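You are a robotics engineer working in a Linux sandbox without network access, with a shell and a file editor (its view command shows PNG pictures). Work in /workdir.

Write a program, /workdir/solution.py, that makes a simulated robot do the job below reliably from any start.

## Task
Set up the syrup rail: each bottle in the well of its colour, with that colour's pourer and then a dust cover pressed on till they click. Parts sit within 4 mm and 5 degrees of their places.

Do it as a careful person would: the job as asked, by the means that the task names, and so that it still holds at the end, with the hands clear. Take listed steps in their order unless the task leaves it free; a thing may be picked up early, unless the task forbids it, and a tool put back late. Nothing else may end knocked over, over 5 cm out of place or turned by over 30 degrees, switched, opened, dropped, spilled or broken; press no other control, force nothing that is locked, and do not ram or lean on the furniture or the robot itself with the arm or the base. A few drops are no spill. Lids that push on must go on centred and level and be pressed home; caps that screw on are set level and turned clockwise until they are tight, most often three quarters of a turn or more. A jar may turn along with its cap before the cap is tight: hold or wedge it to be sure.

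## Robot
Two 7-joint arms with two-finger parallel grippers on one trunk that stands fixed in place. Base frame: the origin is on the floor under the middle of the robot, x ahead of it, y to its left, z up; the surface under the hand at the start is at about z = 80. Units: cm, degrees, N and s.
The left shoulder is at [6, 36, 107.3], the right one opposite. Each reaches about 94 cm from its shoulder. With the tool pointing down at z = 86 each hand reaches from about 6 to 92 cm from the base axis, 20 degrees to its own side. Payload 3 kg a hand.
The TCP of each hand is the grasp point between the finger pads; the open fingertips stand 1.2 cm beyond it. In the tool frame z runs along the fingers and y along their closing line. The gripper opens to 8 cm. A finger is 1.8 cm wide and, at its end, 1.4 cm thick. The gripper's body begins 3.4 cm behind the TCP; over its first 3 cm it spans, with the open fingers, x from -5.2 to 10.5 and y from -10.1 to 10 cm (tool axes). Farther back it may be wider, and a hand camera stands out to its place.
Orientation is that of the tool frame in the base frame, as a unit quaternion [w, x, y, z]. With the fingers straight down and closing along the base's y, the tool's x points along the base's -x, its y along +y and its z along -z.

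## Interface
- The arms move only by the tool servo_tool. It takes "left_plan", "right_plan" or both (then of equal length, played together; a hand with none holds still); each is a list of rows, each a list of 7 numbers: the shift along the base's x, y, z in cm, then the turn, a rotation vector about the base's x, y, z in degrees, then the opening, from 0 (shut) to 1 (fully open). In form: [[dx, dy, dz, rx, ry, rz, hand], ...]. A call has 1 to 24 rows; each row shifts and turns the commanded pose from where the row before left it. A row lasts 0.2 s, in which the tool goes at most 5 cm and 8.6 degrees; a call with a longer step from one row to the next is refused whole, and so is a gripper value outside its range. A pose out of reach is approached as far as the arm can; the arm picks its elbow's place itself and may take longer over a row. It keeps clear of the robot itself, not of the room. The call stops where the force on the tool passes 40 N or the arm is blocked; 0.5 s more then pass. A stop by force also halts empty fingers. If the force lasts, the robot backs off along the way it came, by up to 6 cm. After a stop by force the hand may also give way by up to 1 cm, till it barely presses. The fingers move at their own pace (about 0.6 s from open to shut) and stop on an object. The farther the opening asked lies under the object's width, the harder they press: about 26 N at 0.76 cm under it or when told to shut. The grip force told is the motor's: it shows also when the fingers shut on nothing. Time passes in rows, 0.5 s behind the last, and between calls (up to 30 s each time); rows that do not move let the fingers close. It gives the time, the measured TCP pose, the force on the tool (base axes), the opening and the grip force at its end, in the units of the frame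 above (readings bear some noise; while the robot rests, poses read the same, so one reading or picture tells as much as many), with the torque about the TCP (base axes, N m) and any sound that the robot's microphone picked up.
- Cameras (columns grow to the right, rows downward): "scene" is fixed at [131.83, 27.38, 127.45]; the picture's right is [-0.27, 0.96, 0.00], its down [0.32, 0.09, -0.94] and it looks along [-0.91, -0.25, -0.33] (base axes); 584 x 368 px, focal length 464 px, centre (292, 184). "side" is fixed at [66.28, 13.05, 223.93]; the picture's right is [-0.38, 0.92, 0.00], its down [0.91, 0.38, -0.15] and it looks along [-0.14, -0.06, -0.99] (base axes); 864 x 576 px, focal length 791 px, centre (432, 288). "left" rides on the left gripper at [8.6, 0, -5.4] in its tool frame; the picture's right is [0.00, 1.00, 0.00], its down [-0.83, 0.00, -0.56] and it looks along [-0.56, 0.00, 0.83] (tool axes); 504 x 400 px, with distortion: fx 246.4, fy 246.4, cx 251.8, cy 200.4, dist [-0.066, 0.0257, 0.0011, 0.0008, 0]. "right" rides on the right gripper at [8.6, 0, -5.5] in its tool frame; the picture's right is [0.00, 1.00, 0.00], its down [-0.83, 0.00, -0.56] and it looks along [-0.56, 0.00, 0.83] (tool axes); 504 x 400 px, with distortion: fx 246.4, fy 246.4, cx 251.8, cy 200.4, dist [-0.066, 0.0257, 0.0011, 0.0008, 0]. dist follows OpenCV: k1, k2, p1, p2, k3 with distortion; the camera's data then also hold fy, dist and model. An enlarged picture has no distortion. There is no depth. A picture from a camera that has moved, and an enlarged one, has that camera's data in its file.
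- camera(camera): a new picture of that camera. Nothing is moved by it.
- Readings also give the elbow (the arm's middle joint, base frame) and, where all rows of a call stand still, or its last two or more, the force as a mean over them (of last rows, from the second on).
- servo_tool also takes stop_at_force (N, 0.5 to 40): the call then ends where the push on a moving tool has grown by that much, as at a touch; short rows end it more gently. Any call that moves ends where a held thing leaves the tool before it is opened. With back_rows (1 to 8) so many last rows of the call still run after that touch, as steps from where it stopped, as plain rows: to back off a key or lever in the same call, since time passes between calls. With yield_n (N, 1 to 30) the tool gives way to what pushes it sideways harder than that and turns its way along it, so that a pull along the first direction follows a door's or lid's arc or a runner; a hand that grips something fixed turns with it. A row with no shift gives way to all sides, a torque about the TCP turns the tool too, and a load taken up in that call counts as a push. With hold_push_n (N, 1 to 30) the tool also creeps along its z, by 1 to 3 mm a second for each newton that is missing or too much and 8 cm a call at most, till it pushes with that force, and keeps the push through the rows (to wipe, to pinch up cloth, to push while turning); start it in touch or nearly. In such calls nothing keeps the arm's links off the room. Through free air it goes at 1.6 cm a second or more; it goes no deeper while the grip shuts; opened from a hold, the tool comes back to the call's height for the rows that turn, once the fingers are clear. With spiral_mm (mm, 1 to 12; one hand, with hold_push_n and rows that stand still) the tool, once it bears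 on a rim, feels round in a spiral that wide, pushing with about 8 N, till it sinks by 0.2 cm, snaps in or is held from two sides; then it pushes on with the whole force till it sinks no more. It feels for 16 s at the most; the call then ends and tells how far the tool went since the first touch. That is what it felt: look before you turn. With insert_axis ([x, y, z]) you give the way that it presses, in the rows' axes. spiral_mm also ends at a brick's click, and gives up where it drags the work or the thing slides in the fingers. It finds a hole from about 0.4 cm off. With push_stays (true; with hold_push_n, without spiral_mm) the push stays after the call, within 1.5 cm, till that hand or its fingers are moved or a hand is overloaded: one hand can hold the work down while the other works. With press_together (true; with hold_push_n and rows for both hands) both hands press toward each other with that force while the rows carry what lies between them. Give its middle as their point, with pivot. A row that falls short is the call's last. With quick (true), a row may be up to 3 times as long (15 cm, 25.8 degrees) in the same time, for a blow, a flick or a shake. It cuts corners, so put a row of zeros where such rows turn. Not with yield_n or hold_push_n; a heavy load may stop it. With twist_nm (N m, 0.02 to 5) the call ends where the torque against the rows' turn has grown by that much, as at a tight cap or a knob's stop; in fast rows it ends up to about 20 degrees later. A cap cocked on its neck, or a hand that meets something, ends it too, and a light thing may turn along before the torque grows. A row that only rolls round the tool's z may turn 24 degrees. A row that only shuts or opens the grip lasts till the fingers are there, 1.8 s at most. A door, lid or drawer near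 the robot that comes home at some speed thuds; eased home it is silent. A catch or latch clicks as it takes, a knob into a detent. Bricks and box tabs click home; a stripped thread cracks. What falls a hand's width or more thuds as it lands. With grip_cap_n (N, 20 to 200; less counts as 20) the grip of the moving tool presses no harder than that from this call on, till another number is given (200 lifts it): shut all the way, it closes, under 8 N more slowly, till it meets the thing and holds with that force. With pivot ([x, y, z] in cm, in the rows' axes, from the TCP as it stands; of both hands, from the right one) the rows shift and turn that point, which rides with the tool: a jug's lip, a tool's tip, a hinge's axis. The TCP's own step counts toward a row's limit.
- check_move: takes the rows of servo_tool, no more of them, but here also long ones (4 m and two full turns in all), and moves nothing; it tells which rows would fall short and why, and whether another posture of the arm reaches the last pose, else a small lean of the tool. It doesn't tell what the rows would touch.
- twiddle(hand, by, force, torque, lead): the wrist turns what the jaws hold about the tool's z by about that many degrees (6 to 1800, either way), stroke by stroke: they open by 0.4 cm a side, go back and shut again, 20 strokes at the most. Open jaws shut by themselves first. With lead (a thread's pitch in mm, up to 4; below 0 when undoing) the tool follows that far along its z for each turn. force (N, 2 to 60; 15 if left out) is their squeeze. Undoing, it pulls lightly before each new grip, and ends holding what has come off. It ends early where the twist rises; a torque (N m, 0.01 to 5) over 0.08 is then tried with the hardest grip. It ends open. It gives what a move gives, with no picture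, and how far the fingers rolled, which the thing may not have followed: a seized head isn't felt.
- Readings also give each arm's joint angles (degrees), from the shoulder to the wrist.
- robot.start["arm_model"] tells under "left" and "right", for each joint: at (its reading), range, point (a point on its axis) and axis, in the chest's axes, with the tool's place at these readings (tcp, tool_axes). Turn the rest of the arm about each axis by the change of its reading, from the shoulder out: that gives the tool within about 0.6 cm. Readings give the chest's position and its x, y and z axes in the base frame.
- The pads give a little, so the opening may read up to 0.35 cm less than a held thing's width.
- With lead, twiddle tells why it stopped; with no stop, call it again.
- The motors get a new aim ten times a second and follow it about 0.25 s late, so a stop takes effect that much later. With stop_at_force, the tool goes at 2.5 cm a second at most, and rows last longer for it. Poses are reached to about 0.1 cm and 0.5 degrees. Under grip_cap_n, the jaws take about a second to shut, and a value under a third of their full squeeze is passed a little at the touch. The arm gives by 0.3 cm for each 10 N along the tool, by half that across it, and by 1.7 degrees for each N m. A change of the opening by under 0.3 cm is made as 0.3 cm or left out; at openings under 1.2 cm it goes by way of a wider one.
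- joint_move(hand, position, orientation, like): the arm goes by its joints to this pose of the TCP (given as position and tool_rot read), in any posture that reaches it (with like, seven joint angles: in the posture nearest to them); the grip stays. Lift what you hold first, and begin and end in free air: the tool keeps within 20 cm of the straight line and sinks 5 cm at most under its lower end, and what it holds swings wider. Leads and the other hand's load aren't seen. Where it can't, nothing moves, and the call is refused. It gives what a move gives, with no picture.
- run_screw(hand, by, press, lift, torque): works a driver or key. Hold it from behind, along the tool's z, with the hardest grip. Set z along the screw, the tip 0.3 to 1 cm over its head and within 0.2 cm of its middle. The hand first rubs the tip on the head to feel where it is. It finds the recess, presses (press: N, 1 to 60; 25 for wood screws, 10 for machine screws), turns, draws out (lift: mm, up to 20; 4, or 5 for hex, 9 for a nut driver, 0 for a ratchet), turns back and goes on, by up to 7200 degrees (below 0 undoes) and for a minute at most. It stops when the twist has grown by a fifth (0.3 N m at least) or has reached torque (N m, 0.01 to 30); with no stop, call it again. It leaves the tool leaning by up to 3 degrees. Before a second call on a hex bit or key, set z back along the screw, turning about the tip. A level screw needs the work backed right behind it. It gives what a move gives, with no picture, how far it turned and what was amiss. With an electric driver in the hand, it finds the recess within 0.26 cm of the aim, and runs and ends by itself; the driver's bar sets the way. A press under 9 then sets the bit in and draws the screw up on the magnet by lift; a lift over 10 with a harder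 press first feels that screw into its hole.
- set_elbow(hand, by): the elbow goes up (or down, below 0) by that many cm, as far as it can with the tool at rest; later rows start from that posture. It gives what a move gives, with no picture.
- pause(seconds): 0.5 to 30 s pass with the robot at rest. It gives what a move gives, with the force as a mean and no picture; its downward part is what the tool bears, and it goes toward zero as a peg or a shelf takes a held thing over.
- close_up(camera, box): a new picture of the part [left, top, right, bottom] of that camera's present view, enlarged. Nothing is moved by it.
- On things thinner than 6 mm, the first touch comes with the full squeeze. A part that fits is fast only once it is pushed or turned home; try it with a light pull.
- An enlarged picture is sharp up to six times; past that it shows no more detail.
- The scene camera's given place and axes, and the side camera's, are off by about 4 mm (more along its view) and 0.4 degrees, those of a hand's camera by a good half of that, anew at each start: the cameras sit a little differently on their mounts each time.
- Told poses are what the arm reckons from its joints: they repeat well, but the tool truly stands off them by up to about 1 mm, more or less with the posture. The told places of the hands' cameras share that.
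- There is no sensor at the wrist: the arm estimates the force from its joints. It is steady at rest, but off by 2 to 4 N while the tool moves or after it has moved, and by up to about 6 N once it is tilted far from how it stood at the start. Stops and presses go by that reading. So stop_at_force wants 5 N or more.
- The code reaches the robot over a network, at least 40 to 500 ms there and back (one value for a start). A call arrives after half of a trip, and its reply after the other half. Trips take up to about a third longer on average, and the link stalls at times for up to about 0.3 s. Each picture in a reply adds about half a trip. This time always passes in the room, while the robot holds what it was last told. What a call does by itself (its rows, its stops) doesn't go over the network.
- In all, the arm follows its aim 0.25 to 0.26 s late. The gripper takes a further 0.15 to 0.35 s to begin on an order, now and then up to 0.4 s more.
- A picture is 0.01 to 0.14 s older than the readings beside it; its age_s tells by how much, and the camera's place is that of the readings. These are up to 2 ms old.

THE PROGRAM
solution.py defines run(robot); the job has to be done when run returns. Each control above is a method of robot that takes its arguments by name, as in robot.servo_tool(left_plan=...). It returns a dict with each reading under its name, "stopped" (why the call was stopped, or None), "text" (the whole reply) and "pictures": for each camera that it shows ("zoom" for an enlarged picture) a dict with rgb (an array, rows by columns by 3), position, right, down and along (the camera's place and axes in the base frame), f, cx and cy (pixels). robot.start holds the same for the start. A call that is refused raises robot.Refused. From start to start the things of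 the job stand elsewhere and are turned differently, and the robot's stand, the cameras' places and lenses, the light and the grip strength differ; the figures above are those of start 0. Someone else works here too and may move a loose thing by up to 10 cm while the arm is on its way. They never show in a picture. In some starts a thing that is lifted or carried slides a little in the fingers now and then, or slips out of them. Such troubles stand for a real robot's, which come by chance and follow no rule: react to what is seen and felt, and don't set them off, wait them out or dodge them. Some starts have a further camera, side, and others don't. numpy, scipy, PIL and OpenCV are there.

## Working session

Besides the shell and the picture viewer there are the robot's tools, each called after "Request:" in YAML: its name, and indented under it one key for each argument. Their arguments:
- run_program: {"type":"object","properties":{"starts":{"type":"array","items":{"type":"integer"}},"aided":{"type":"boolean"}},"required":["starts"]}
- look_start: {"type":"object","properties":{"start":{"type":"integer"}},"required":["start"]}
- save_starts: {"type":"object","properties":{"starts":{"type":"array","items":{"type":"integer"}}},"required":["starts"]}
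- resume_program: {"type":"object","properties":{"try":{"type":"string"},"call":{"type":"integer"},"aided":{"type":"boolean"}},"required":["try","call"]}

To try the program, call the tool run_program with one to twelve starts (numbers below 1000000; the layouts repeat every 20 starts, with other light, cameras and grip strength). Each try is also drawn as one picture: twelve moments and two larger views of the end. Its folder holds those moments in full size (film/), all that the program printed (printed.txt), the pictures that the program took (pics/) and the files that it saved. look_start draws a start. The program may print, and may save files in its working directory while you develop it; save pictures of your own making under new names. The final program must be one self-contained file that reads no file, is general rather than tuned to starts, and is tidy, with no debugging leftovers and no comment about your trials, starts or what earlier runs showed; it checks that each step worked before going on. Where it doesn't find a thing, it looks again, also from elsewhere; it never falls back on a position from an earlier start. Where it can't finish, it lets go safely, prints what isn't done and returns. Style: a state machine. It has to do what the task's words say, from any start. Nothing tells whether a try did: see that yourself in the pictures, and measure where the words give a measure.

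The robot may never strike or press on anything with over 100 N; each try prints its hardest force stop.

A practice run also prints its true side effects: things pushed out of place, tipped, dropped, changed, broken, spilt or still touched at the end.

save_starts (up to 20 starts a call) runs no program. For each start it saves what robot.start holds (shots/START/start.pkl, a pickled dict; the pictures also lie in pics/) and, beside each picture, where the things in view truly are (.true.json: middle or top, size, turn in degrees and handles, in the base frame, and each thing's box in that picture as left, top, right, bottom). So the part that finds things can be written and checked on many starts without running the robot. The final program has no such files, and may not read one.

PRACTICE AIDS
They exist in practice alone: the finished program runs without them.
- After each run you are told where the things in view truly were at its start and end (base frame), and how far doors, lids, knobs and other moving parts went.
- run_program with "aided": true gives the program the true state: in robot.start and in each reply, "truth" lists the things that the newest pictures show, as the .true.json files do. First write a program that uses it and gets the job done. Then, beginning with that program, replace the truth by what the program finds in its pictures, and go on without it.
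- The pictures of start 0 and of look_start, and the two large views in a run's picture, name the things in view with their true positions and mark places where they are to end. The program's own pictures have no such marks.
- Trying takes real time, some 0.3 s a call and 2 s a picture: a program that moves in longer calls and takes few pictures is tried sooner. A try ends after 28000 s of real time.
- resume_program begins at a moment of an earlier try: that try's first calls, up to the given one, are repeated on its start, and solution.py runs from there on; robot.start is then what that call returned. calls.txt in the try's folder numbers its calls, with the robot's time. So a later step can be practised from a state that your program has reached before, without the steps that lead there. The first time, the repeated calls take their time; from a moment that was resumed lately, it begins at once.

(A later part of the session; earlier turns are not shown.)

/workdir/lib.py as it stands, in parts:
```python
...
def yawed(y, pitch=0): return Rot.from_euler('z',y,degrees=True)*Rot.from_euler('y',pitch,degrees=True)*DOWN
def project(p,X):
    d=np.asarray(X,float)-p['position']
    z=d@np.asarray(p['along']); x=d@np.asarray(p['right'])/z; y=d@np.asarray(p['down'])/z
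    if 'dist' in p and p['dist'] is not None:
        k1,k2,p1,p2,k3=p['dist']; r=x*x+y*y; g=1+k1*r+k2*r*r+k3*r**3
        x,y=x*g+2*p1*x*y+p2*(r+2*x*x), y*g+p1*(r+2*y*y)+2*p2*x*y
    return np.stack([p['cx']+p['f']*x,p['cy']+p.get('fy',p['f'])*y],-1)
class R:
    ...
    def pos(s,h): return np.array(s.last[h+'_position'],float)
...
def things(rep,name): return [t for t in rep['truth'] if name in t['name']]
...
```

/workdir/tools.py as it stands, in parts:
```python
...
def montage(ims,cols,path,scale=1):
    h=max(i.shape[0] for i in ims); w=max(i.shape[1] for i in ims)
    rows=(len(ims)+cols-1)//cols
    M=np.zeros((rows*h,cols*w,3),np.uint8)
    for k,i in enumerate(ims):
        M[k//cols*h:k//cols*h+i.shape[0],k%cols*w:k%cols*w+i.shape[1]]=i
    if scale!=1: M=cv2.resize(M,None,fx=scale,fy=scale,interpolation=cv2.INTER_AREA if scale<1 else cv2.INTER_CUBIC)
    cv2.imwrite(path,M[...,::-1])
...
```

View /workdir/runs/008_start0/film.png

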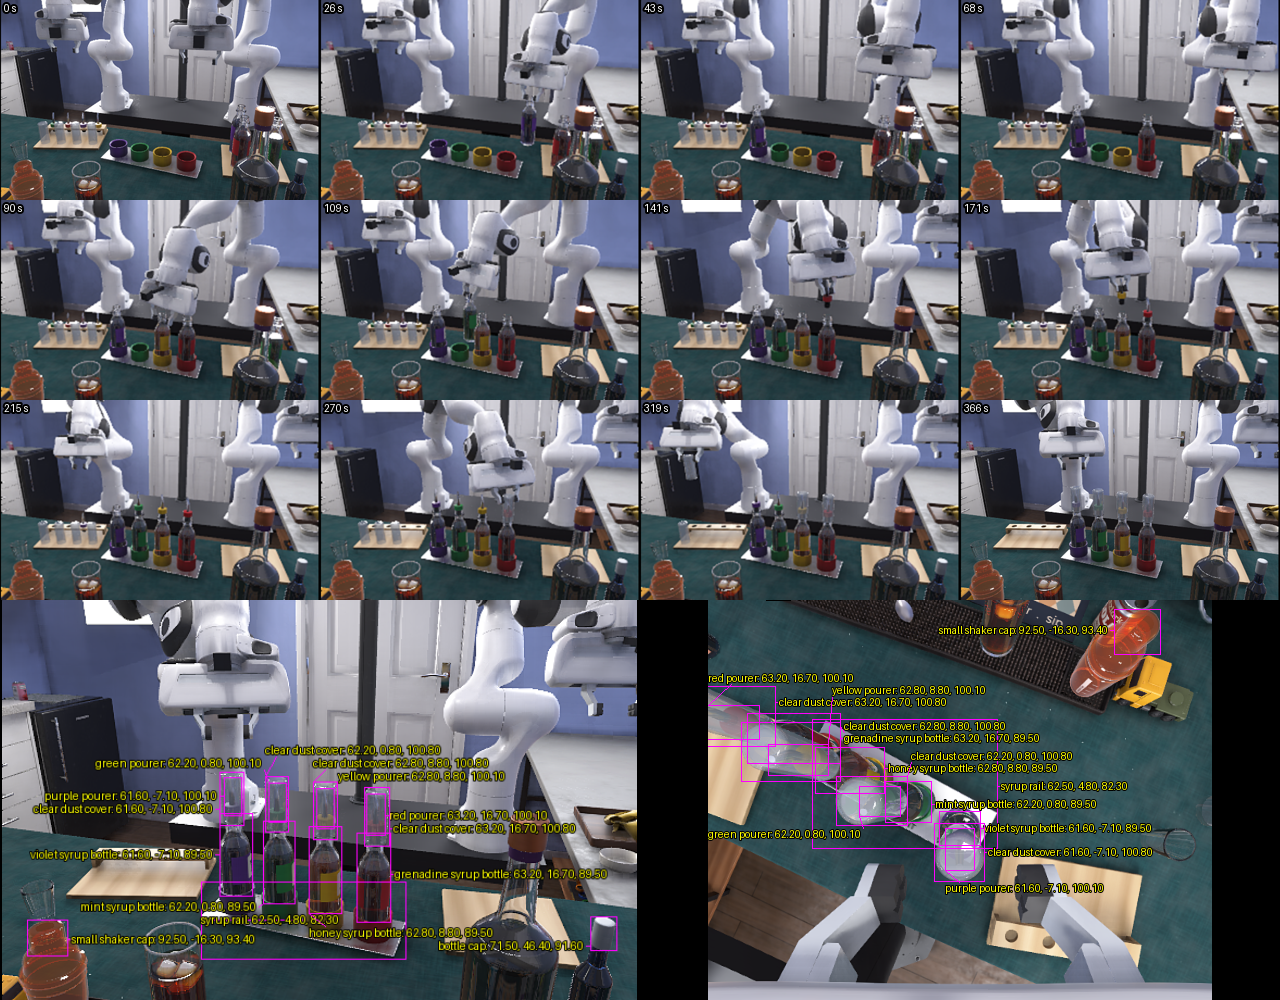

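```bash
cd /workdir && python -c "
from tools import *
import glob
fs=sorted(glob.glob('runs/008_start0/pics/*_left.png'))[1:7]+sorted(glob.glob('runs/008_start0/pics/*_right.png'))[1:3]+sorted(glob.glob('runs/008_start0/pics/*_right.png'))[9:13]
print(fs)
montage([cv2.imread(f)[...,::-1] for f in fs],3,'v/a.png')
"
```

```text
['runs/008_start0/pics/010_left.png', 'runs/008_start0/pics/022_left.png', 'runs/008_start0/pics/029_left.png', 'runs/008_start0/pics/041_left.png', 'runs/008_start0/pics/048_left.png', 'runs/008_start0/pics/060_left.png', 'runs/008_start0/pics/088_right.png', 'runs/008_start0/pics/096_right.png', 'runs/008_start0/pics/155_right.png', 'runs/008_start0/pics/162_right.png', 'runs/008_start0/pics/171_right.png', 'runs/008_start0/pics/178_right.png']
```

View /workdir/v/a.png

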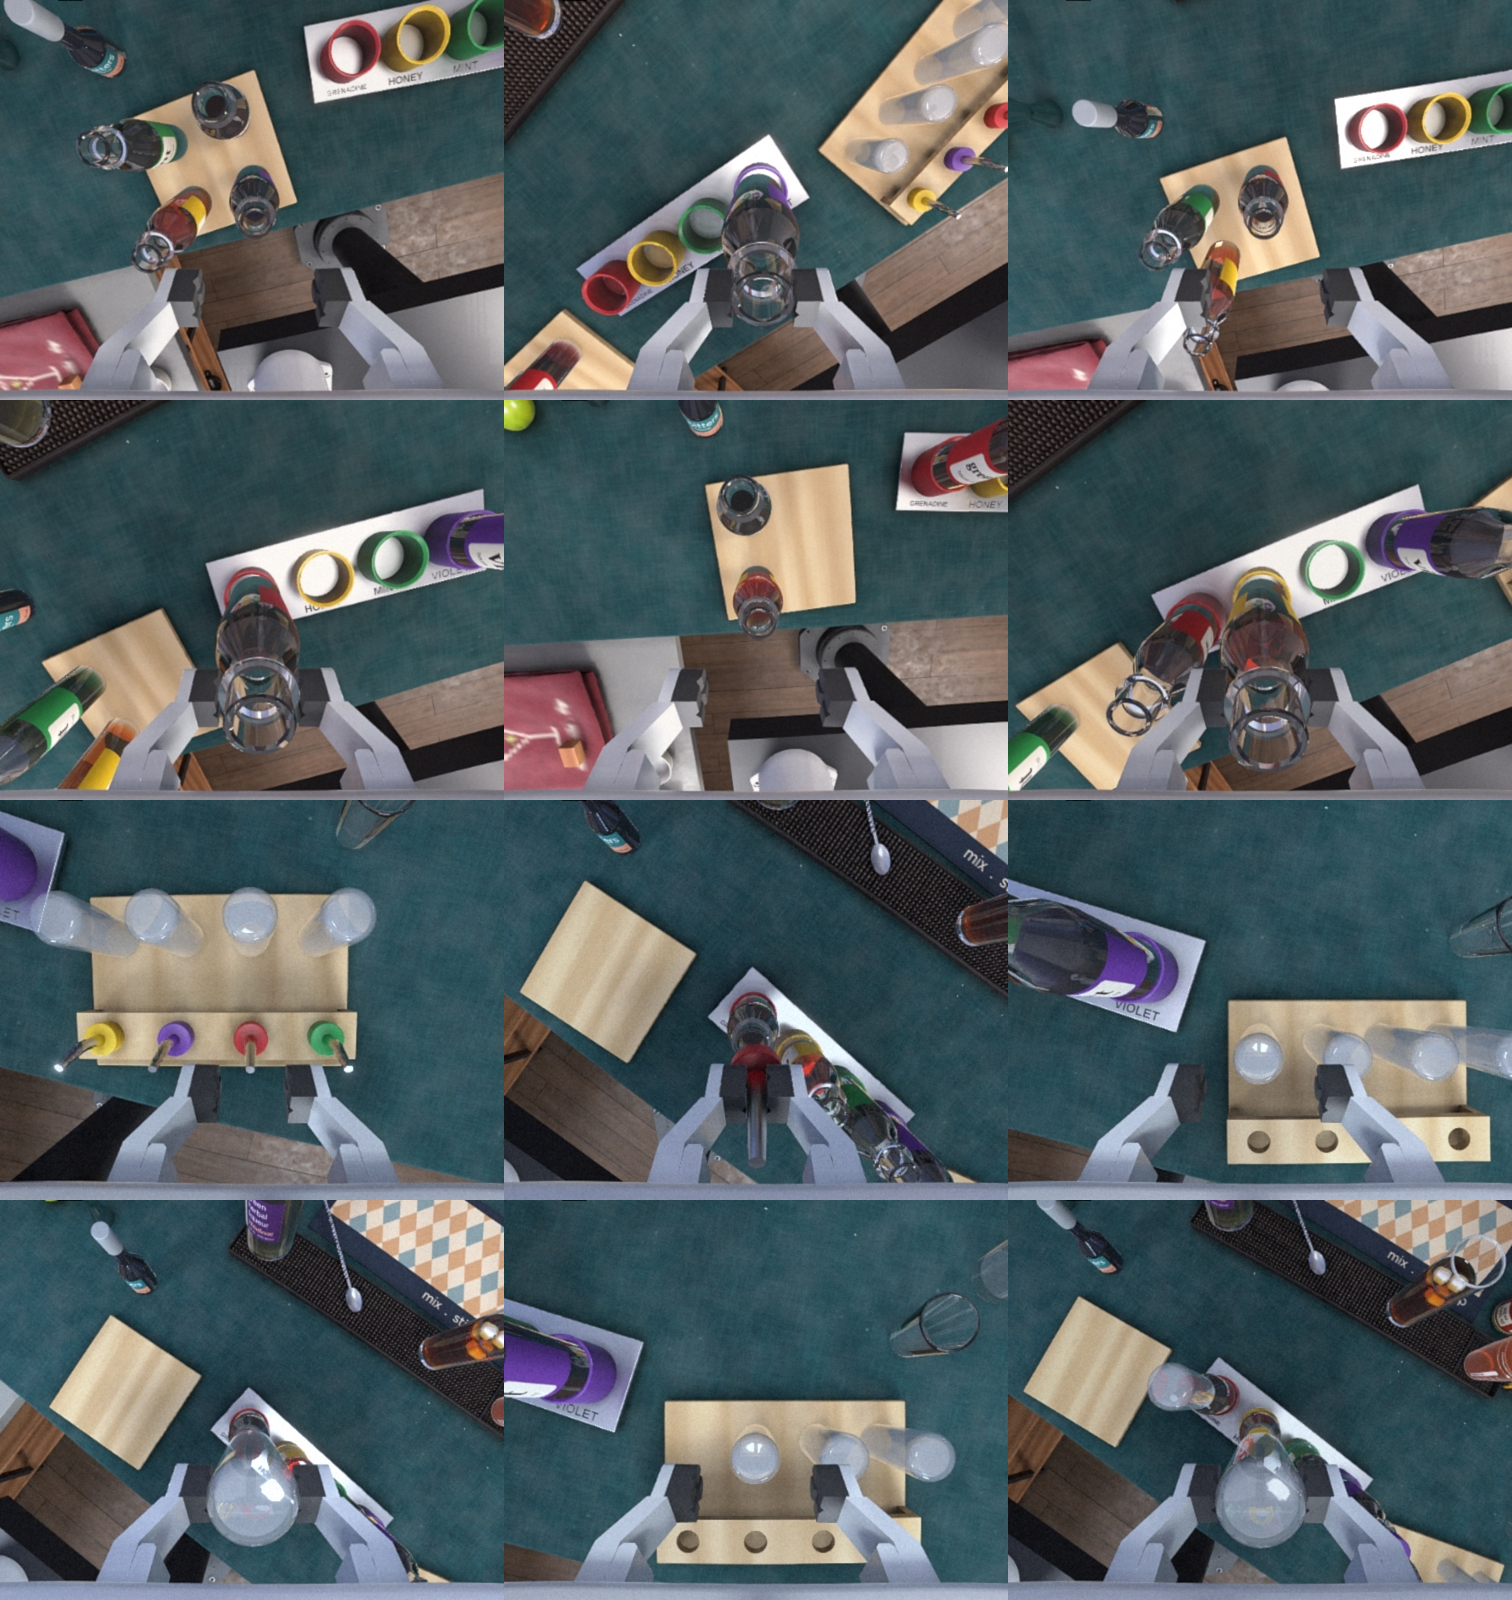

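```bash
cd /workdir && df -h . | tail -1 && cat > e6.py <<'EOF'
SH={'left':np.array([6,36,107.3]),'right':np.array([6,-36,107.3])}
def att(psi,th): return Rot.from_euler('z',psi,degrees=True)*Rot.from_euler('y',-th,degrees=True)*Rot.from_euler('x',180,degrees=True)
def tcp_for(axis_xy,zc,psi,th): return np.array([axis_xy[0],axis_xy[1],zc])-att(psi,th).apply([0,0,.28])
def tcp_cam(xy,zcam,psi,th): return np.array([xy[0],xy[1],zcam])-att(psi,th).apply([8.6,0,-5.45])
def az(h,p): d=np.array(p[:2])-SH[h][:2]; return np.degrees(np.arctan2(d[1],d[0]))
def near(rep,name,p):
    L=things(rep,name)
    return min(L,key=lambda t:np.linalg.norm(np.array(t['centre'][:2])-p[:2])) if L else None
def st_(t): return None if t is None else (t['centre'],t['yaw'],t['tilt'],t['foot_top_z'][0])
class Lost(Exception): pass
LOG=open('log.txt','w'); DATA=open('data.pkl','wb')
def log(*a): print(*a,file=LOG,flush=True)
class R2(R):
    def go(s,h,*a,tag=None,**k):
        rep=R.go(s,h,*a,**k)
        sh=[v for k_,v in rep.items() if 'reach' in k_]
        if tag or sh or rep['stopped'] or 'heard' in rep: log(tag,rep['t'],rep[h+'_position'],'F',rep[h+'_ft_force'],'gap',rep[h+'_finger_gap'],(rep['stopped'] or '')[11:70],rep.get('heard',''),sh or '')
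        if 'left the tool' in (rep['stopped'] or ''): raise Lost()
        return rep
def keep(tag,h,rep,key,X=None):
    p=dict(rep['pictures'][key]); p['png']=cv2.imencode('.jpg',p.pop('rgb'),[cv2.IMWRITE_JPEG_QUALITY,98,cv2.IMWRITE_JPEG_SAMPLING_FACTOR,cv2.IMWRITE_JPEG_SAMPLING_FACTOR_444])[1]
    pickle.dump(dict(tag=tag,h=h,key=key,p=p,truth=rep.get('truth'),X=X,pos=rep.get(h+'_position'),rot=rep.get(h+'_tool_rot'),gap=rep.get(h+'_finger_gap')),DATA); DATA.flush()
def shot(r,h,tag,X=None,rad=None):
    rep=r.r.camera(camera=h); keep(tag,h,rep,h,X)
    if rad:
        p=rep['pictures'][h]; c=project(p,X); q=rad*p['f']/((np.asarray(X)-p['position'])@p['along'])
        z=r.r.close_up(camera=h,box=[int(max(0,c[0]-q)),int(max(0,c[1]-q)),int(min(504,c[0]+q)),int(min(400,c[1]+q))]); keep(tag,h,z,'zoom',X)
    return rep
def run(robot):
    r=R2(robot); st=robot.start
    seed=int(abs(st['left_position'][0])*100)%4
    rail=things(st,'syrup rail')[0]; a=np.radians(rail['yaw']); ax=np.array([np.cos(a),np.sin(a),0]); nrm=np.array([-ax[1],ax[0],0])
    W=[np.array(rail['centre'])+k*7.95*ax for k in(-1.5,-.5,.5,1.5)]
    def off(psi,m): return Rot.from_euler('z',psi+90*seed,degrees=True).apply([m,0,0])
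    log('dir',seed*90)
    for h,p in(('left',[45,30,114]),('right',[45,-30,114])): r.go(h,p)
    for h,p,s,k in(('left',[48,28,115],-1,1),('right',[48,-28,115],1,2)):
        c=W[k]-nrm*2
        r.go(h,[c[0],c[1],112],yawed(0),hold=1); shot(r,h,'cal')
        r.go(h,[c[0],c[1],97],yawed(0),hold=1); shot(r,h,'cal')
        r.go(h,[c[0],c[1],97],yawed(s*90),hold=1); shot(r,h,'cal')
        r.go(h,[c[0],c[1],97],att(0,0),hold=1); shot(r,h,'cal')
        r.go(h,[c[0],c[1],112],att(0,0),hold=1); shot(r,h,'cal')
        r.go(h,p,att(0,30),hold=1); shot(r,h,'survey')
    h='left'; th=20; zc=96.7
    r.go(h,[40,30,112],att(0,30),hold=1); shot(r,h,'survey')
    for k,name,m in((3,'violet',.3),(0,'grenadine',.4),(1,'honey',.5),(2,'mint',.6)):
      for attempt in range(2):
       try:
        B=np.array(things(st,name+' syrup')[0]['centre']); psi=az(h,B)-10
        r.go(h,tcp_cam(B,112,psi,th),att(psi,th),.6,hold=1)
        rep=shot(r,h,'bottle',[B[0],B[1],98.4],3); t=near(rep,name,B); B=np.array(t['centre'])
        if t['tilt']>10: break
        r.go(h,tcp_for(B,102,psi,th),step=2)
        r.go(h,tcp_for(B,zc,psi,th),step=1,hold=1,stop_at_force=10)
        r.go(h,r.pos(h),o=0,hold=2,tag='grip'); shot(r,h,'bottle gripped')
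        r.go(h,r.pos(h)+[0,0,2],step=.7)
        E=W[k]-nrm*9
        if k==2: r.go(h,tcp_for(B+[-9,0,0],zc+2,psi,th),step=2)
        if k==0: r.go(h,tcp_for(B+[-9,-1,0],zc+2,psi,th),step=2)
        r.go(h,tcp_for([min(E[0],50),22],zc+2,psi,th),step=2)
        psi=az(h,W[k])
        r.go(h,tcp_for(E,zc+2,psi,th),att(psi,th),step=2)
        r.go(h,tcp_for(E,zc+4.7,psi,th),step=1,hold=1)
        rep=shot(r,h,'bottle held',W[k]); t=near(rep,name,W[k]); log('  held',st_(t),tcp_for(E,zc+4.7,psi,0))
        for mm in (m,0):
            r.go(h,tcp_for(W[k]+off(psi,mm),zc+4.7,psi,th),att(psi,th),step=2,hold=2)
            r.go(h,r.pos(h)-[0,0,5.5],step=.5,stop_at_force=10,tag='TEST bottle %.1f'%mm)
            if r.pos(h)[2]<zc+1: break
            r.go(h,r.pos(h)+[0,0,1])
        r.go(h,r.pos(h),o=.55,hold=2)
        r.go(h,r.pos(h)+[0,0,8])
        break
       except Lost:
        r.go(h,r.pos(h)+[0,0,8],o=.6); shot(r,h,'lost')
    r.go(h,[45,50,115],att(10,20))
    h='right'
    for k,name,bn,m in((0,'red','grenadine',.2),(1,'yellow','honey',.3),(2,'green','mint',.4),(3,'purple','violet',.5)):
      try:
        th=30
        t=things(st,name+' pourer')[0]; P=np.array(t['centre']); psi=t['yaw']+90
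        r.go(h,[P[0]-4,P[1],108],att(psi,th),.35)
        r.go(h,tcp_cam(P,102,psi,th),hold=1)
        rep=shot(r,h,'pourer',[P[0],P[1],84.8],3)
        r.go(h,tcp_for(P,92,psi,th))
        r.go(h,tcp_for(P,86.25,psi,th),step=1,hold=1,stop_at_force=10)
        r.go(h,r.pos(h),o=0,hold=2,tag='grip'); shot(r,h,'pourer gripped')
        r.go(h,r.pos(h)+[0,0,4],step=1,hold=2)
        r.go(h,[P[0],P[1],107],step=3)
        psi=az(h,W[k])*.9
        r.go(h,tcp_cam(W[k],115.5,psi,th),att(psi,th),step=3,hold=1)
        rep=shot(r,h,'mouth',[W[k][0],W[k][1],98.3],3); t=near(rep,name+' pourer',W[k]); b=near(rep,bn,W[k]); log('  held',st_(t),r.pos(h),st_(b))
        d=np.array(b['centre'])-t['centre']; d[2]=b['foot_top_z'][1]+.5-t['foot_top_z'][0]
        if np.linalg.norm(d)>9: break
        A=r.pos(h)+d
        for mm in (m,0):
            r.go(h,A+off(psi,mm),step=1.5,hold=2)
            z=r.pos(h)-[0,0,4.6]
            r.go(h,z,step=.25,stop_at_force=14,tag='TEST pourer %.1f'%mm)
            if 'heard' in r.last: break
            if r.pos(h)[2]<A[2]-1.8:
                r.go(h,z,step=.25,stop_at_force=30,tag='press'); break
            r.go(h,r.pos(h)+[0,0,1])
        r.go(h,r.pos(h),o=.4,hold=2)
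        r.go(h,r.pos(h)+[0,0,8])
      except Lost:
        r.go(h,r.pos(h)+[0,0,8],o=.6); shot(r,h,'lost')
    covers=things(st,'cover')
    for k,name,m in zip(range(4),('red','yellow','green','purple'),(.2,.3,.4,.5)):
      try:
        th=35
        t=covers[k]; C=np.array(t['centre']); psi=t['yaw']+90
        r.go(h,[C[0]-4,C[1],112],att(psi,th),.6)
        r.go(h,tcp_cam(C,102.5,psi,th),hold=1)
        rep=shot(r,h,'cover',[C[0],C[1],89],3.2)
        r.go(h,tcp_for(C,92,psi,th))
        r.go(h,tcp_for(C,87.6,psi,th),step=1,hold=1,stop_at_force=10)
        r.go(h,r.pos(h),o=0,hold=2,tag='grip'); shot(r,h,'cover gripped')
        r.go(h,r.pos(h)+[0,0,4],step=1,hold=2)
        r.go(h,[C[0],C[1],112.5],step=3)
        psi=az(h,W[k])*.9
        r.go(h,tcp_cam(W[k],121.5,psi,th),att(psi,th),step=3,hold=1)
        rep=shot(r,h,'collar',[W[k][0],W[k][1],99.6],3); t=near(rep,'cover',r.pos(h)); b=near(rep,name+' pourer',W[k]); log('  held',st_(t),r.pos(h),st_(b))
        d=np.array(b['centre'])-t['centre']; d[2]=0
        if np.linalg.norm(d)>7: break
        r.go(h,r.pos(h)+d,step=1.5,hold=1)
        A=r.pos(h)+[0,0,100.3-t['foot_top_z'][0]]
        r.go(h,A,step=1,stop_at_force=8)
        for mm in (m,0):
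            r.go(h,A+off(psi,mm),step=1.5,hold=2)
            z=r.pos(h)-[0,0,5.6]
            r.go(h,z,step=.25,stop_at_force=14,tag='TEST cover %.1f'%mm)
            if 'heard' in r.last: break
            if r.pos(h)[2]<A[2]-3.0:
                r.go(h,z,step=.25,stop_at_force=30,tag='press'); break
            r.go(h,r.pos(h)+[0,0,1])
        r.go(h,r.pos(h),o=.6,hold=2)
        r.go(h,r.pos(h)+[0,0,8])
      except Lost:
        r.go(h,r.pos(h)+[0,0,8],o=.6); shot(r,h,'lost')
    r.go(h,[48,-22,118],att(0,30),1,hold=1); shot(r,h,'end')
EOF
cat lib.py e6.py > solution.py; python -c "import solution"; rm -f log.txt data.pkl
```

```text
/dev/vda        252G  1.8G   80G   3% /
```

Request:
run_program:
  starts: [8,9,10,14,15,16,18,19]
  aided: true

```text
start 8: the program ran to its end; ended at 394 s after 267 calls; force stops 0; side effects: none; picture: runs/009_start8/film.png
truly, at the start (base frame, cm): syrup rail middle [60.3, 4.0, 82.3], turned -96.0 degrees; grenadine syrup bottle middle [59.4, 28.4, 89.6], turned -83.0 degrees; honey syrup bottle middle [50.5, 37.5, 89.6], turned -103.0 degrees; mint syrup bottle middle [59.5, 37.4, 89.6], turned -86.0 degrees; violet syrup bottle middle [50.4, 28.5, 89.6], turned -95.0 degrees; red pourer middle [52.8, -32.8, 85.3], turned -83.0 degrees; clear dust cover middle [59.8, -19.8, 84.9], turned -83.0 degrees; yellow pourer middle [51.3, -20.9, 85.3], turned -83.0 degrees; clear dust cover middle [60.5, -25.8, 84.9], turned -83.0 degrees; green pourer middle [53.5, -38.7, 85.3], turned -83.0 degrees; clear dust cover middle [61.2, -31.7, 84.9], turned -83.0 degrees; purple pourer middle [52.1, -26.8, 85.3], turned -83.0 degrees; clear dust cover middle [62.0, -37.7, 84.9], turned -83.0 degrees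; bottle cap middle [90.1, 33.5, 111.2], turned -102.0 degrees; pourer board middle [56.9, -29.2, 81.7], turned -83.0 degrees; bottle cap middle [71.5, 46.4, 91.6], turned -80.0 degrees
truly, at the end (base frame, cm): syrup rail middle [60.3, 4.0, 82.3], turned -96.0 degrees; grenadine syrup bottle middle [61.6, 15.8, 89.5], turned -85.0 degrees; honey syrup bottle middle [60.7, 7.9, 89.5], turned -121.0 degrees; mint syrup bottle middle [59.7, 0.0, 89.5], turned -112.0 degrees; violet syrup bottle middle [58.8, -8.0, 89.5], turned -112.0 degrees; red pourer middle [61.6, 15.8, 100.1], turned -51.0 degrees; clear dust cover middle [61.6, 15.8, 100.8], turned -51.0 degrees; yellow pourer middle [60.7, 7.9, 100.1], turned -55.0 degrees; clear dust cover middle [60.7, 7.9, 100.8], turned -55.0 degrees; green pourer middle [59.7, 0.0, 100.1], turned -60.0 degrees; clear dust cover middle [59.7, 0.0, 100.8], turned -60.0 degrees; purple pourer middle [58.8, -8.0, 100.1], turned -65.0 degrees; clear dust cover middle [58.8, -8.0, 100.8], turned -65.0 degrees; bottle cap middle [71.5, 46.4, 91.6], turned -80.0 degrees; pourer board middle [56.9, -29.2, 81.7], turned -83.0 degrees; syrup bottle board middle [54.9, 32.9, 80.4], turned -91.0 degrees

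start 9: the program ran to its end; ended at 418 s after 264 calls; force stops 0; side effects: none; picture: runs/009_start9/film.png
truly, at the start (base frame, cm): syrup rail middle [60.6, 8.5, 82.3], turned -100.0 degrees; grenadine syrup bottle middle [60.0, 32.9, 89.6], turned -79.0 degrees; honey syrup bottle middle [50.5, 41.3, 89.6], turned -99.0 degrees; mint syrup bottle middle [59.5, 41.8, 89.6], turned -82.0 degrees; violet syrup bottle middle [51.0, 32.4, 89.6], turned -91.0 degrees; red pourer middle [52.7, -32.5, 85.3], turned -99.0 degrees; clear dust cover middle [62.9, -21.9, 84.9], turned -99.0 degrees; yellow pourer middle [54.5, -20.7, 85.3], turned -99.0 degrees; clear dust cover middle [62.0, -27.9, 84.9], turned -99.0 degrees; green pourer middle [51.8, -38.5, 85.3], turned -99.0 degrees; clear dust cover middle [61.1, -33.8, 84.9], turned -99.0 degrees; purple pourer middle [53.6, -26.6, 85.3], turned -99.0 degrees; clear dust cover middle [60.2, -39.7, 84.9], turned -99.0 degrees; pourer board middle [57.6, -30.2, 81.7], turned -99.0 degrees; bottle cap middle [90.1, 33.5, 111.2], turned -102.0 degrees; shot glass middle [73.0, -38.0, 83.0], turned -90.0 degrees
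truly, at the end (base frame, cm): syrup rail middle [60.6, 8.5, 82.3], turned -100.0 degrees; grenadine syrup bottle middle [62.6, 20.4, 89.5], turned -81.0 degrees; honey syrup bottle middle [61.2, 12.5, 89.5], turned -118.0 degrees; mint syrup bottle middle [59.9, 4.6, 89.5], turned -105.0 degrees; violet syrup bottle middle [58.4, -3.3, 89.5], turned -111.0 degrees; red pourer middle [62.6, 20.4, 100.1], turned -48.0 degrees; clear dust cover middle [62.6, 20.4, 100.8], turned -49.0 degrees; yellow pourer middle [61.2, 12.5, 100.1], turned -52.0 degrees; clear dust cover middle [61.2, 12.5, 100.8], turned -53.0 degrees; green pourer middle [59.9, 4.6, 100.1], turned -56.0 degrees; clear dust cover middle [59.9, 4.6, 100.8], turned -56.0 degrees; purple pourer middle [58.4, -3.3, 100.1], turned -61.0 degrees; clear dust cover middle [58.4, -3.3, 100.8], turned -62.0 degrees; bottle cap middle [71.5, 46.4, 91.6], turned -80.0 degrees; syrup bottle board middle [55.3, 37.1, 80.4], turned -87.0 degrees; pourer board middle [57.6, -30.2, 81.7], turned -99.0 degrees

start 10: the program crashed; ended at 279 s after 181 calls; force stops 0; side effects: syr pourer purple on the floor; syr cover0 is still touched; picture: runs/009_start10/film.png
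truly, at the start (base frame, cm): syrup rail middle [59.6, 4.5, 82.3], turned -99.0 degrees; grenadine syrup bottle middle [59.7, 29.0, 89.6], turned -91.0 degrees; honey syrup bottle middle [52.2, 39.2, 89.6], turned -111.0 degrees; mint syrup bottle middle [61.1, 37.8, 89.6], turned -94.0 degrees; violet syrup bottle middle [50.8, 30.4, 89.6], turned -103.0 degrees; red pourer middle [52.0, -30.0, 85.3], turned -91.0 degrees; clear dust cover middle [60.7, -18.2, 84.9], turned -91.0 degrees; yellow pourer middle [52.2, -18.0, 85.3], turned -91.0 degrees; clear dust cover middle [60.6, -24.2, 84.9], turned -91.0 degrees; green pourer middle [51.8, -36.0, 85.3], turned -91.0 degrees; clear dust cover middle [60.5, -30.2, 84.9], turned -91.0 degrees; purple pourer middle [52.1, -24.0, 85.3], turned -91.0 degrees; clear dust cover middle [60.3, -36.2, 84.9], turned -91.0 degrees; pourer board middle [56.5, -27.1, 81.7], turned -91.0 degrees; shot glass middle [73.0, -38.0, 83.0], turned -90.0 degrees; bottle cap middle [90.1, 33.5, 111.2], turned -102.0 degrees
truly, at the end (base frame, cm): syrup rail middle [59.6, 4.5, 82.3], turned -99.0 degrees; grenadine syrup bottle middle [61.6, 16.4, 89.5], turned -92.0 degrees; honey syrup bottle middle [60.4, 8.5, 89.5], turned -132.0 degrees; mint syrup bottle middle [59.0, 0.6, 89.5], turned -116.0 degrees; violet syrup bottle middle [57.7, -7.2, 89.5], turned -121.0 degrees; red pourer middle [61.6, 16.4, 100.1], turned -51.0 degrees; clear dust cover middle [60.6, -16.4, 100.1], turned -91.0 degrees; yellow pourer middle [60.4, 8.5, 100.1], turned -54.0 degrees; clear dust cover middle [60.6, -24.2, 84.9], turned -91.0 degrees; green pourer middle [59.0, 0.6, 100.1], turned -60.0 degrees; clear dust cover middle [60.5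, -30.2, 84.9], turned -91.0 degrees; purple pourer middle [-5.3, -62.6, 1.3], turned -124.0 degrees; clear dust cover middle [60.3, -36.2, 84.9], turned -91.0 degrees; pourer board middle [56.5, -27.1, 81.7], turned -91.0 degrees; shot glass middle [73.0, -38.0, 83.0], turned -90.0 degrees; small shaker cap middle [92.5, -16.4, 93.4], turned -112.0 degrees
Traceback (most recent call last):
  File "solution.py", line 166, in run
    rep=shot(r,h,'collar',[W[k][0],W[k][1],99.6],3); t=near(rep,'cover',r.pos(h)); b=near(rep,name+' pourer',W[k]); log('  held',st_(t),r.pos(h),st_(b))
  File "solution.py", line 70, in shot
    z=r.r.close_up(camera=h,box=[int(max(0,c[0]-q)),int(max(0,c[1]-q)),int(min(504,c[0]+q)),int(min(400,c[1]+q))]); keep(tag,h,z,'zoom',X)
Refused: -300 is not a number from 0 to 504

start 14: the program ran to its end; ended at 429 s after 271 calls; force stops 0; side effects: none; picture: runs/009_start14/film.png
truly, at the start (base frame, cm): syrup rail middle [63.2, 3.6, 82.3], turned -89.0 degrees; grenadine syrup bottle middle [59.9, 29.0, 89.6], turned -89.0 degrees; honey syrup bottle middle [52.0, 39.0, 89.6], turned -109.0 degrees; mint syrup bottle middle [60.9, 38.0, 89.6], turned -92.0 degrees; violet syrup bottle middle [50.9, 30.1, 89.6], turned -101.0 degrees; red pourer middle [52.5, -34.0, 85.3], turned -76.0 degrees; clear dust cover middle [57.9, -20.3, 84.9], turned -76.0 degrees; yellow pourer middle [49.7, -22.3, 85.3], turned -76.0 degrees; clear dust cover middle [59.3, -26.1, 84.9], turned -76.0 degrees; green pourer middle [54.0, -39.8, 85.3], turned -76.0 degrees; clear dust cover middle [60.8, -31.9, 84.9], turned -76.0 degrees; purple pourer middle [51.1, -28.2, 85.3], turned -76.0 degrees; clear dust cover middle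 [62.2, -37.8, 84.9], turned -76.0 degrees; pourer board middle [56.2, -30.0, 81.7], turned -76.0 degrees; shot glass middle [73.0, -38.0, 83.0], turned -90.0 degrees; highball glass middle [82.0, -46.0, 87.3], turned -90.0 degrees
truly, at the end (base frame, cm): syrup rail middle [63.2, 3.6, 82.3], turned -89.0 degrees; grenadine syrup bottle middle [63.1, 15.5, 89.5], turned -92.0 degrees; honey syrup bottle middle [63.1, 7.6, 89.5], turned -130.0 degrees; mint syrup bottle middle [63.2, -0.4, 89.5], turned -115.0 degrees; violet syrup bottle middle [63.4, -8.3, 89.5], turned -121.0 degrees; red pourer middle [63.1, 15.5, 100.1], turned -52.0 degrees; clear dust cover middle [63.1, 15.5, 100.8], turned -53.0 degrees; yellow pourer middle [63.1, 7.6, 100.1], turned -56.0 degrees; clear dust cover middle [63.1, 7.6, 100.8], turned -57.0 degrees; green pourer middle [63.2, -0.4, 100.1], turned -61.0 degrees; clear dust cover middle [63.2, -0.4, 100.8], turned -62.0 degrees; purple pourer middle [63.4, -8.3, 100.1], turned -67.0 degrees; clear dust cover middle [63.4, -8.3, 100.8], turned -67.0 degrees; bottle cap middle [71.5, 46.4, 91.6], turned -80.0 degrees; pourer board middle [56.2, -30.0, 81.7], turned -76.0 degrees; syrup bottle board middle [55.9, 34.0, 80.4], turned -97.0 degrees

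start 15: the program ran to its end; ended at 262 s after 155 calls; force stops 0; side effects: none; picture: runs/009_start15/film.png
truly, at the start (base frame, cm): syrup rail middle [69.5, 7.1, 82.3], turned -78.0 degrees; grenadine syrup bottle middle [58.6, 33.4, 89.6], turned -87.0 degrees; honey syrup bottle middle [50.4, 43.1, 89.6], turned -107.0 degrees; mint syrup bottle middle [59.4, 42.3, 89.6], turned -90.0 degrees; violet syrup bottle middle [49.7, 34.1, 89.6], turned -99.0 degrees; red pourer middle [48.4, -30.7, 85.3], turned -91.0 degrees; clear dust cover middle [57.1, -18.8, 84.9], turned -91.0 degrees; yellow pourer middle [48.6, -18.7, 85.3], turned -91.0 degrees; clear dust cover middle [57.0, -24.8, 84.9], turned -91.0 degrees; green pourer middle [48.3, -36.7, 85.3], turned -91.0 degrees; clear dust cover middle [56.9, -30.8, 84.9], turned -91.0 degrees; purple pourer middle [48.5, -24.7, 85.3], turned -91.0 degrees; clear dust cover middle [56.8, -36.8, 84.9], turned -91.0 degrees; pourer board middle [53.0, -27.7, 81.7], turned -91.0 degrees; syrup bottle board middle [54.5, 38.2, 80.4], turned -95.0 degrees; bottle cap middle [71.5, 46.4, 91.6], turned -80.0 degrees
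truly, at the end (base frame, cm): syrup rail middle [69.5, 7.1, 82.3], turned -78.0 degrees; grenadine syrup bottle middle [60.3, 23.9, 82.5], turned -73.0 degrees; honey syrup bottle middle [82.9, 12.3, 82.5], turned 14.0 degrees; mint syrup bottle middle [79.9, -1.1, 84.3], turned -123.0 degrees; violet syrup bottle middle [72.0, -4.6, 89.5], turned -118.0 degrees; red pourer middle [57.5, 8.9, 81.5], turned -68.0 degrees; clear dust cover middle [57.3, 8.8, 81.7], turned -68.0 degrees; yellow pourer middle [48.6, -18.7, 85.3], turned -91.0 degrees; clear dust cover middle [57.9, -0.5, 81.7], turned -51.0 degrees; green pourer middle [48.3, -36.7, 85.3], turned -91.0 degrees; clear dust cover middle [56.9, -30.9, 84.9], turned -91.0 degrees; purple pourer middle [48.5, -24.7, 85.3], turned -91.0 degrees; clear dust cover middle [56.8, -36.9, 84.9], turned -91.0 degrees; bottle cap middle [71.5, 46.4, 91.6], turned -80.0 degrees; syrup bottle board middle [54.5, 38.2, 80.4], turned -95.0 degrees; pourer board middle [53.0, -27.9, 81.7], turned -91.0 degrees

start 16: the program crashed; ended at 428 s after 232 calls; force stops 0; side effects: syr cover2 is still touched; picture: runs/009_start16/film.png
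truly, at the start (base frame, cm): syrup rail middle [61.0, 6.9, 82.3], turned -72.0 degrees; grenadine syrup bottle middle [61.1, 31.8, 89.6], turned -84.0 degrees; honey syrup bottle middle [52.4, 41.2, 89.6], turned -104.0 degrees; mint syrup bottle middle [61.4, 40.8, 89.6], turned -87.0 degrees; violet syrup bottle middle [52.1, 32.2, 89.6], turned -96.0 degrees; red pourer middle [52.3, -31.6, 85.3], turned -108.0 degrees; clear dust cover middle [64.0, -22.7, 84.9], turned -108.0 degrees; yellow pourer middle [55.9, -20.2, 85.3], turned -108.0 degrees; clear dust cover middle [62.2, -28.4, 84.9], turned -108.0 degrees; green pourer middle [50.5, -37.3, 85.3], turned -108.0 degrees; clear dust cover middle [60.4, -34.2, 84.9], turned -108.0 degrees; purple pourer middle [54.1, -25.9, 85.3], turned -108.0 degrees; clear dust cover middle [58.6, -39.9, 84.9], turned -108.0 degrees; pourer board middle [57.5, -30.1, 81.7], turned -108.0 degrees; shot glass middle [73.0, -38.0, 83.0], turned -90.0 degrees; bottle cap middle [90.1, 33.6, 111.2], turned -102.0 degrees
truly, at the end (base frame, cm): syrup rail middle [61.0, 6.9, 82.3], turned -72.0 degrees; grenadine syrup bottle middle [57.3, 18.2, 89.5], turned -91.0 degrees; honey syrup bottle middle [59.8, 10.6, 89.5], turned -126.0 degrees; mint syrup bottle middle [62.3, 3.0, 89.5], turned -112.0 degrees; violet syrup bottle middle [64.5, -4.6, 89.5], turned -116.0 degrees; red pourer middle [57.3, 18.2, 100.1], turned -48.0 degrees; clear dust cover middle [57.3, 18.2, 100.8], turned -42.0 degrees; yellow pourer middle [59.8, 10.6, 100.1], turned -53.0 degrees; clear dust cover middle [59.8, 10.6, 100.8], turned -53.0 degrees; green pourer middle [62.3, 3.0, 100.1], turned -58.0 degrees; clear dust cover middle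 [60.2, -29.3, 104.7], turned -101.0 degrees; purple pourer middle [64.5, -4.6, 100.1], turned -63.0 degrees; clear dust cover middle [58.6, -39.9, 84.9], turned -108.0 degrees; pourer board middle [57.5, -30.1, 81.7], turned -108.0 degrees; shot glass middle [73.0, -38.0, 83.0], turned -90.0 degrees; highball glass middle [82.0, -46.0, 87.3], turned -90.0 degrees
Traceback (most recent call last):
  File "solution.py", line 166, in run
    rep=shot(r,h,'collar',[W[k][0],W[k][1],99.6],3); t=near(rep,'cover',r.pos(h)); b=near(rep,name+' pourer',W[k]); log('  held',st_(t),r.pos(h),st_(b))
  File "solution.py", line 70, in shot
    z=r.r.close_up(camera=h,box=[int(max(0,c[0]-q)),int(max(0,c[1]-q)),int(min(504,c[0]+q)),int(min(400,c[1]+q))]); keep(tag,h,z,'zoom',X)
Refused: -202 is not a number from 0 to 504

start 18: the program ran to its end; ended at 495 s after 260 calls; force stops 0; side effects: none; picture: runs/009_start18/film.png
truly, at the start (base frame, cm): syrup rail middle [59.6, 4.3, 82.3], turned -79.0 degrees; grenadine syrup bottle middle [60.9, 33.3, 89.6], turned -72.0 degrees; honey syrup bottle middle [50.5, 40.6, 89.6], turned -92.0 degrees; mint syrup bottle middle [59.4, 42.2, 89.6], turned -75.0 degrees; violet syrup bottle middle [52.1, 31.7, 89.6], turned -84.0 degrees; red pourer middle [54.0, -33.6, 85.3], turned -92.0 degrees; clear dust cover middle [62.9, -21.9, 84.9], turned -92.0 degrees; yellow pourer middle [54.4, -21.6, 85.3], turned -92.0 degrees; clear dust cover middle [62.7, -27.9, 84.9], turned -92.0 degrees; green pourer middle [53.8, -39.6, 85.3], turned -92.0 degrees; clear dust cover middle [62.5, -33.9, 84.9], turned -92.0 degrees; purple pourer middle [54.2, -27.6, 85.3], turned -92.0 degrees; clear dust cover middle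 [62.3, -39.9, 84.9], turned -92.0 degrees; pourer board middle [58.6, -30.7, 81.7], turned -92.0 degrees; shot glass middle [73.0, -38.0, 83.0], turned -90.0 degrees; highball glass middle [82.0, -46.0, 87.3], turned -90.0 degrees
truly, at the end (base frame, cm): syrup rail middle [59.6, 4.4, 82.3], turned -79.0 degrees; grenadine syrup bottle middle [57.1, 16.0, 89.5], turned -81.0 degrees; honey syrup bottle middle [58.6, 8.2, 89.5], turned -116.0 degrees; mint syrup bottle middle [60.3, 0.5, 89.5], turned -105.0 degrees; violet syrup bottle middle [61.8, -7.5, 89.5], turned -107.0 degrees; red pourer middle [57.1, 16.0, 100.1], turned -49.0 degrees; clear dust cover middle [57.1, 16.0, 100.8], turned -49.0 degrees; yellow pourer middle [58.6, 8.2, 100.1], turned -55.0 degrees; clear dust cover middle [58.6, 8.2, 100.8], turned -54.0 degrees; green pourer middle [60.3, 0.5, 100.1], turned -60.0 degrees; clear dust cover middle [60.3, 0.5, 100.8], turned -60.0 degrees; purple pourer middle [61.8, -7.5, 100.1], turned -66.0 degrees; clear dust cover middle [61.8, -7.5, 100.8], turned -65.0 degrees; bottle cap middle [71.5, 46.4, 91.6], turned -80.0 degrees; syrup bottle board middle [55.7, 36.9, 80.4], turned -80.0 degrees; pourer board middle [58.6, -30.7, 81.7], turned -92.0 degrees

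start 19: the program ran to its end; ended at 439 s after 265 calls; force stops 0; side effects: none; picture: runs/009_start19/film.png
truly, at the start (base frame, cm): syrup rail middle [66.8, 5.6, 82.3], turned -75.0 degrees; grenadine syrup bottle middle [58.3, 29.9, 89.6], turned -80.0 degrees; honey syrup bottle middle [49.0, 38.6, 89.6], turned -100.0 degrees; mint syrup bottle middle [58.0, 38.9, 89.6], turned -83.0 degrees; violet syrup bottle middle [49.3, 29.6, 89.6], turned -92.0 degrees; red pourer middle [50.8, -30.5, 85.3], turned -94.0 degrees; clear dust cover middle [60.0, -19.0, 84.9], turned -94.0 degrees; yellow pourer middle [51.5, -18.5, 85.3], turned -94.0 degrees; clear dust cover middle [59.6, -25.0, 84.9], turned -94.0 degrees; green pourer middle [50.4, -36.5, 85.3], turned -94.0 degrees; clear dust cover middle [59.2, -31.0, 84.9], turned -94.0 degrees; purple pourer middle [51.1, -24.5, 85.3], turned -94.0 degrees; clear dust cover middle [58.9, -37.0, 84.9], turned -94.0 degrees; pourer board middle [55.4, -27.8, 81.7], turned -94.0 degrees; shot glass middle [73.0, -38.0, 83.0], turned -90.0 degrees; bottle cap middle [90.1, 33.5, 111.2], turned -102.0 degrees
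truly, at the end (base frame, cm): syrup rail middle [66.8, 5.6, 82.3], turned -75.0 degrees; grenadine syrup bottle middle [63.6, 17.2, 89.5], turned -82.0 degrees; honey syrup bottle middle [65.7, 9.5, 89.5], turned -118.0 degrees; mint syrup bottle middle [67.8, 1.7, 89.5], turned -105.0 degrees; violet syrup bottle middle [69.8, -6.0, 89.5], turned -106.0 degrees; red pourer middle [63.6, 17.2, 100.1], turned -51.0 degrees; clear dust cover middle [63.6, 17.2, 100.8], turned -51.0 degrees; yellow pourer middle [65.7, 9.5, 100.1], turned -57.0 degrees; clear dust cover middle [65.7, 9.5, 100.8], turned -56.0 degrees; green pourer middle [67.8, 1.7, 100.1], turned -61.0 degrees; clear dust cover middle [67.8, 1.7, 100.8], turned -61.0 degrees; purple pourer middle [69.8, -6.0, 100.1], turned -67.0 degrees; clear dust cover middle [69.8, -6.0, 100.8], turned -67.0 degrees; bottle cap middle [71.5, 46.4, 91.6], turned -80.0 degrees; pourer board middle [55.4, -27.8, 81.7], turned -94.0 degrees; syrup bottle board middle [53.7, 34.3, 80.4], turned -88.0 degrees
```

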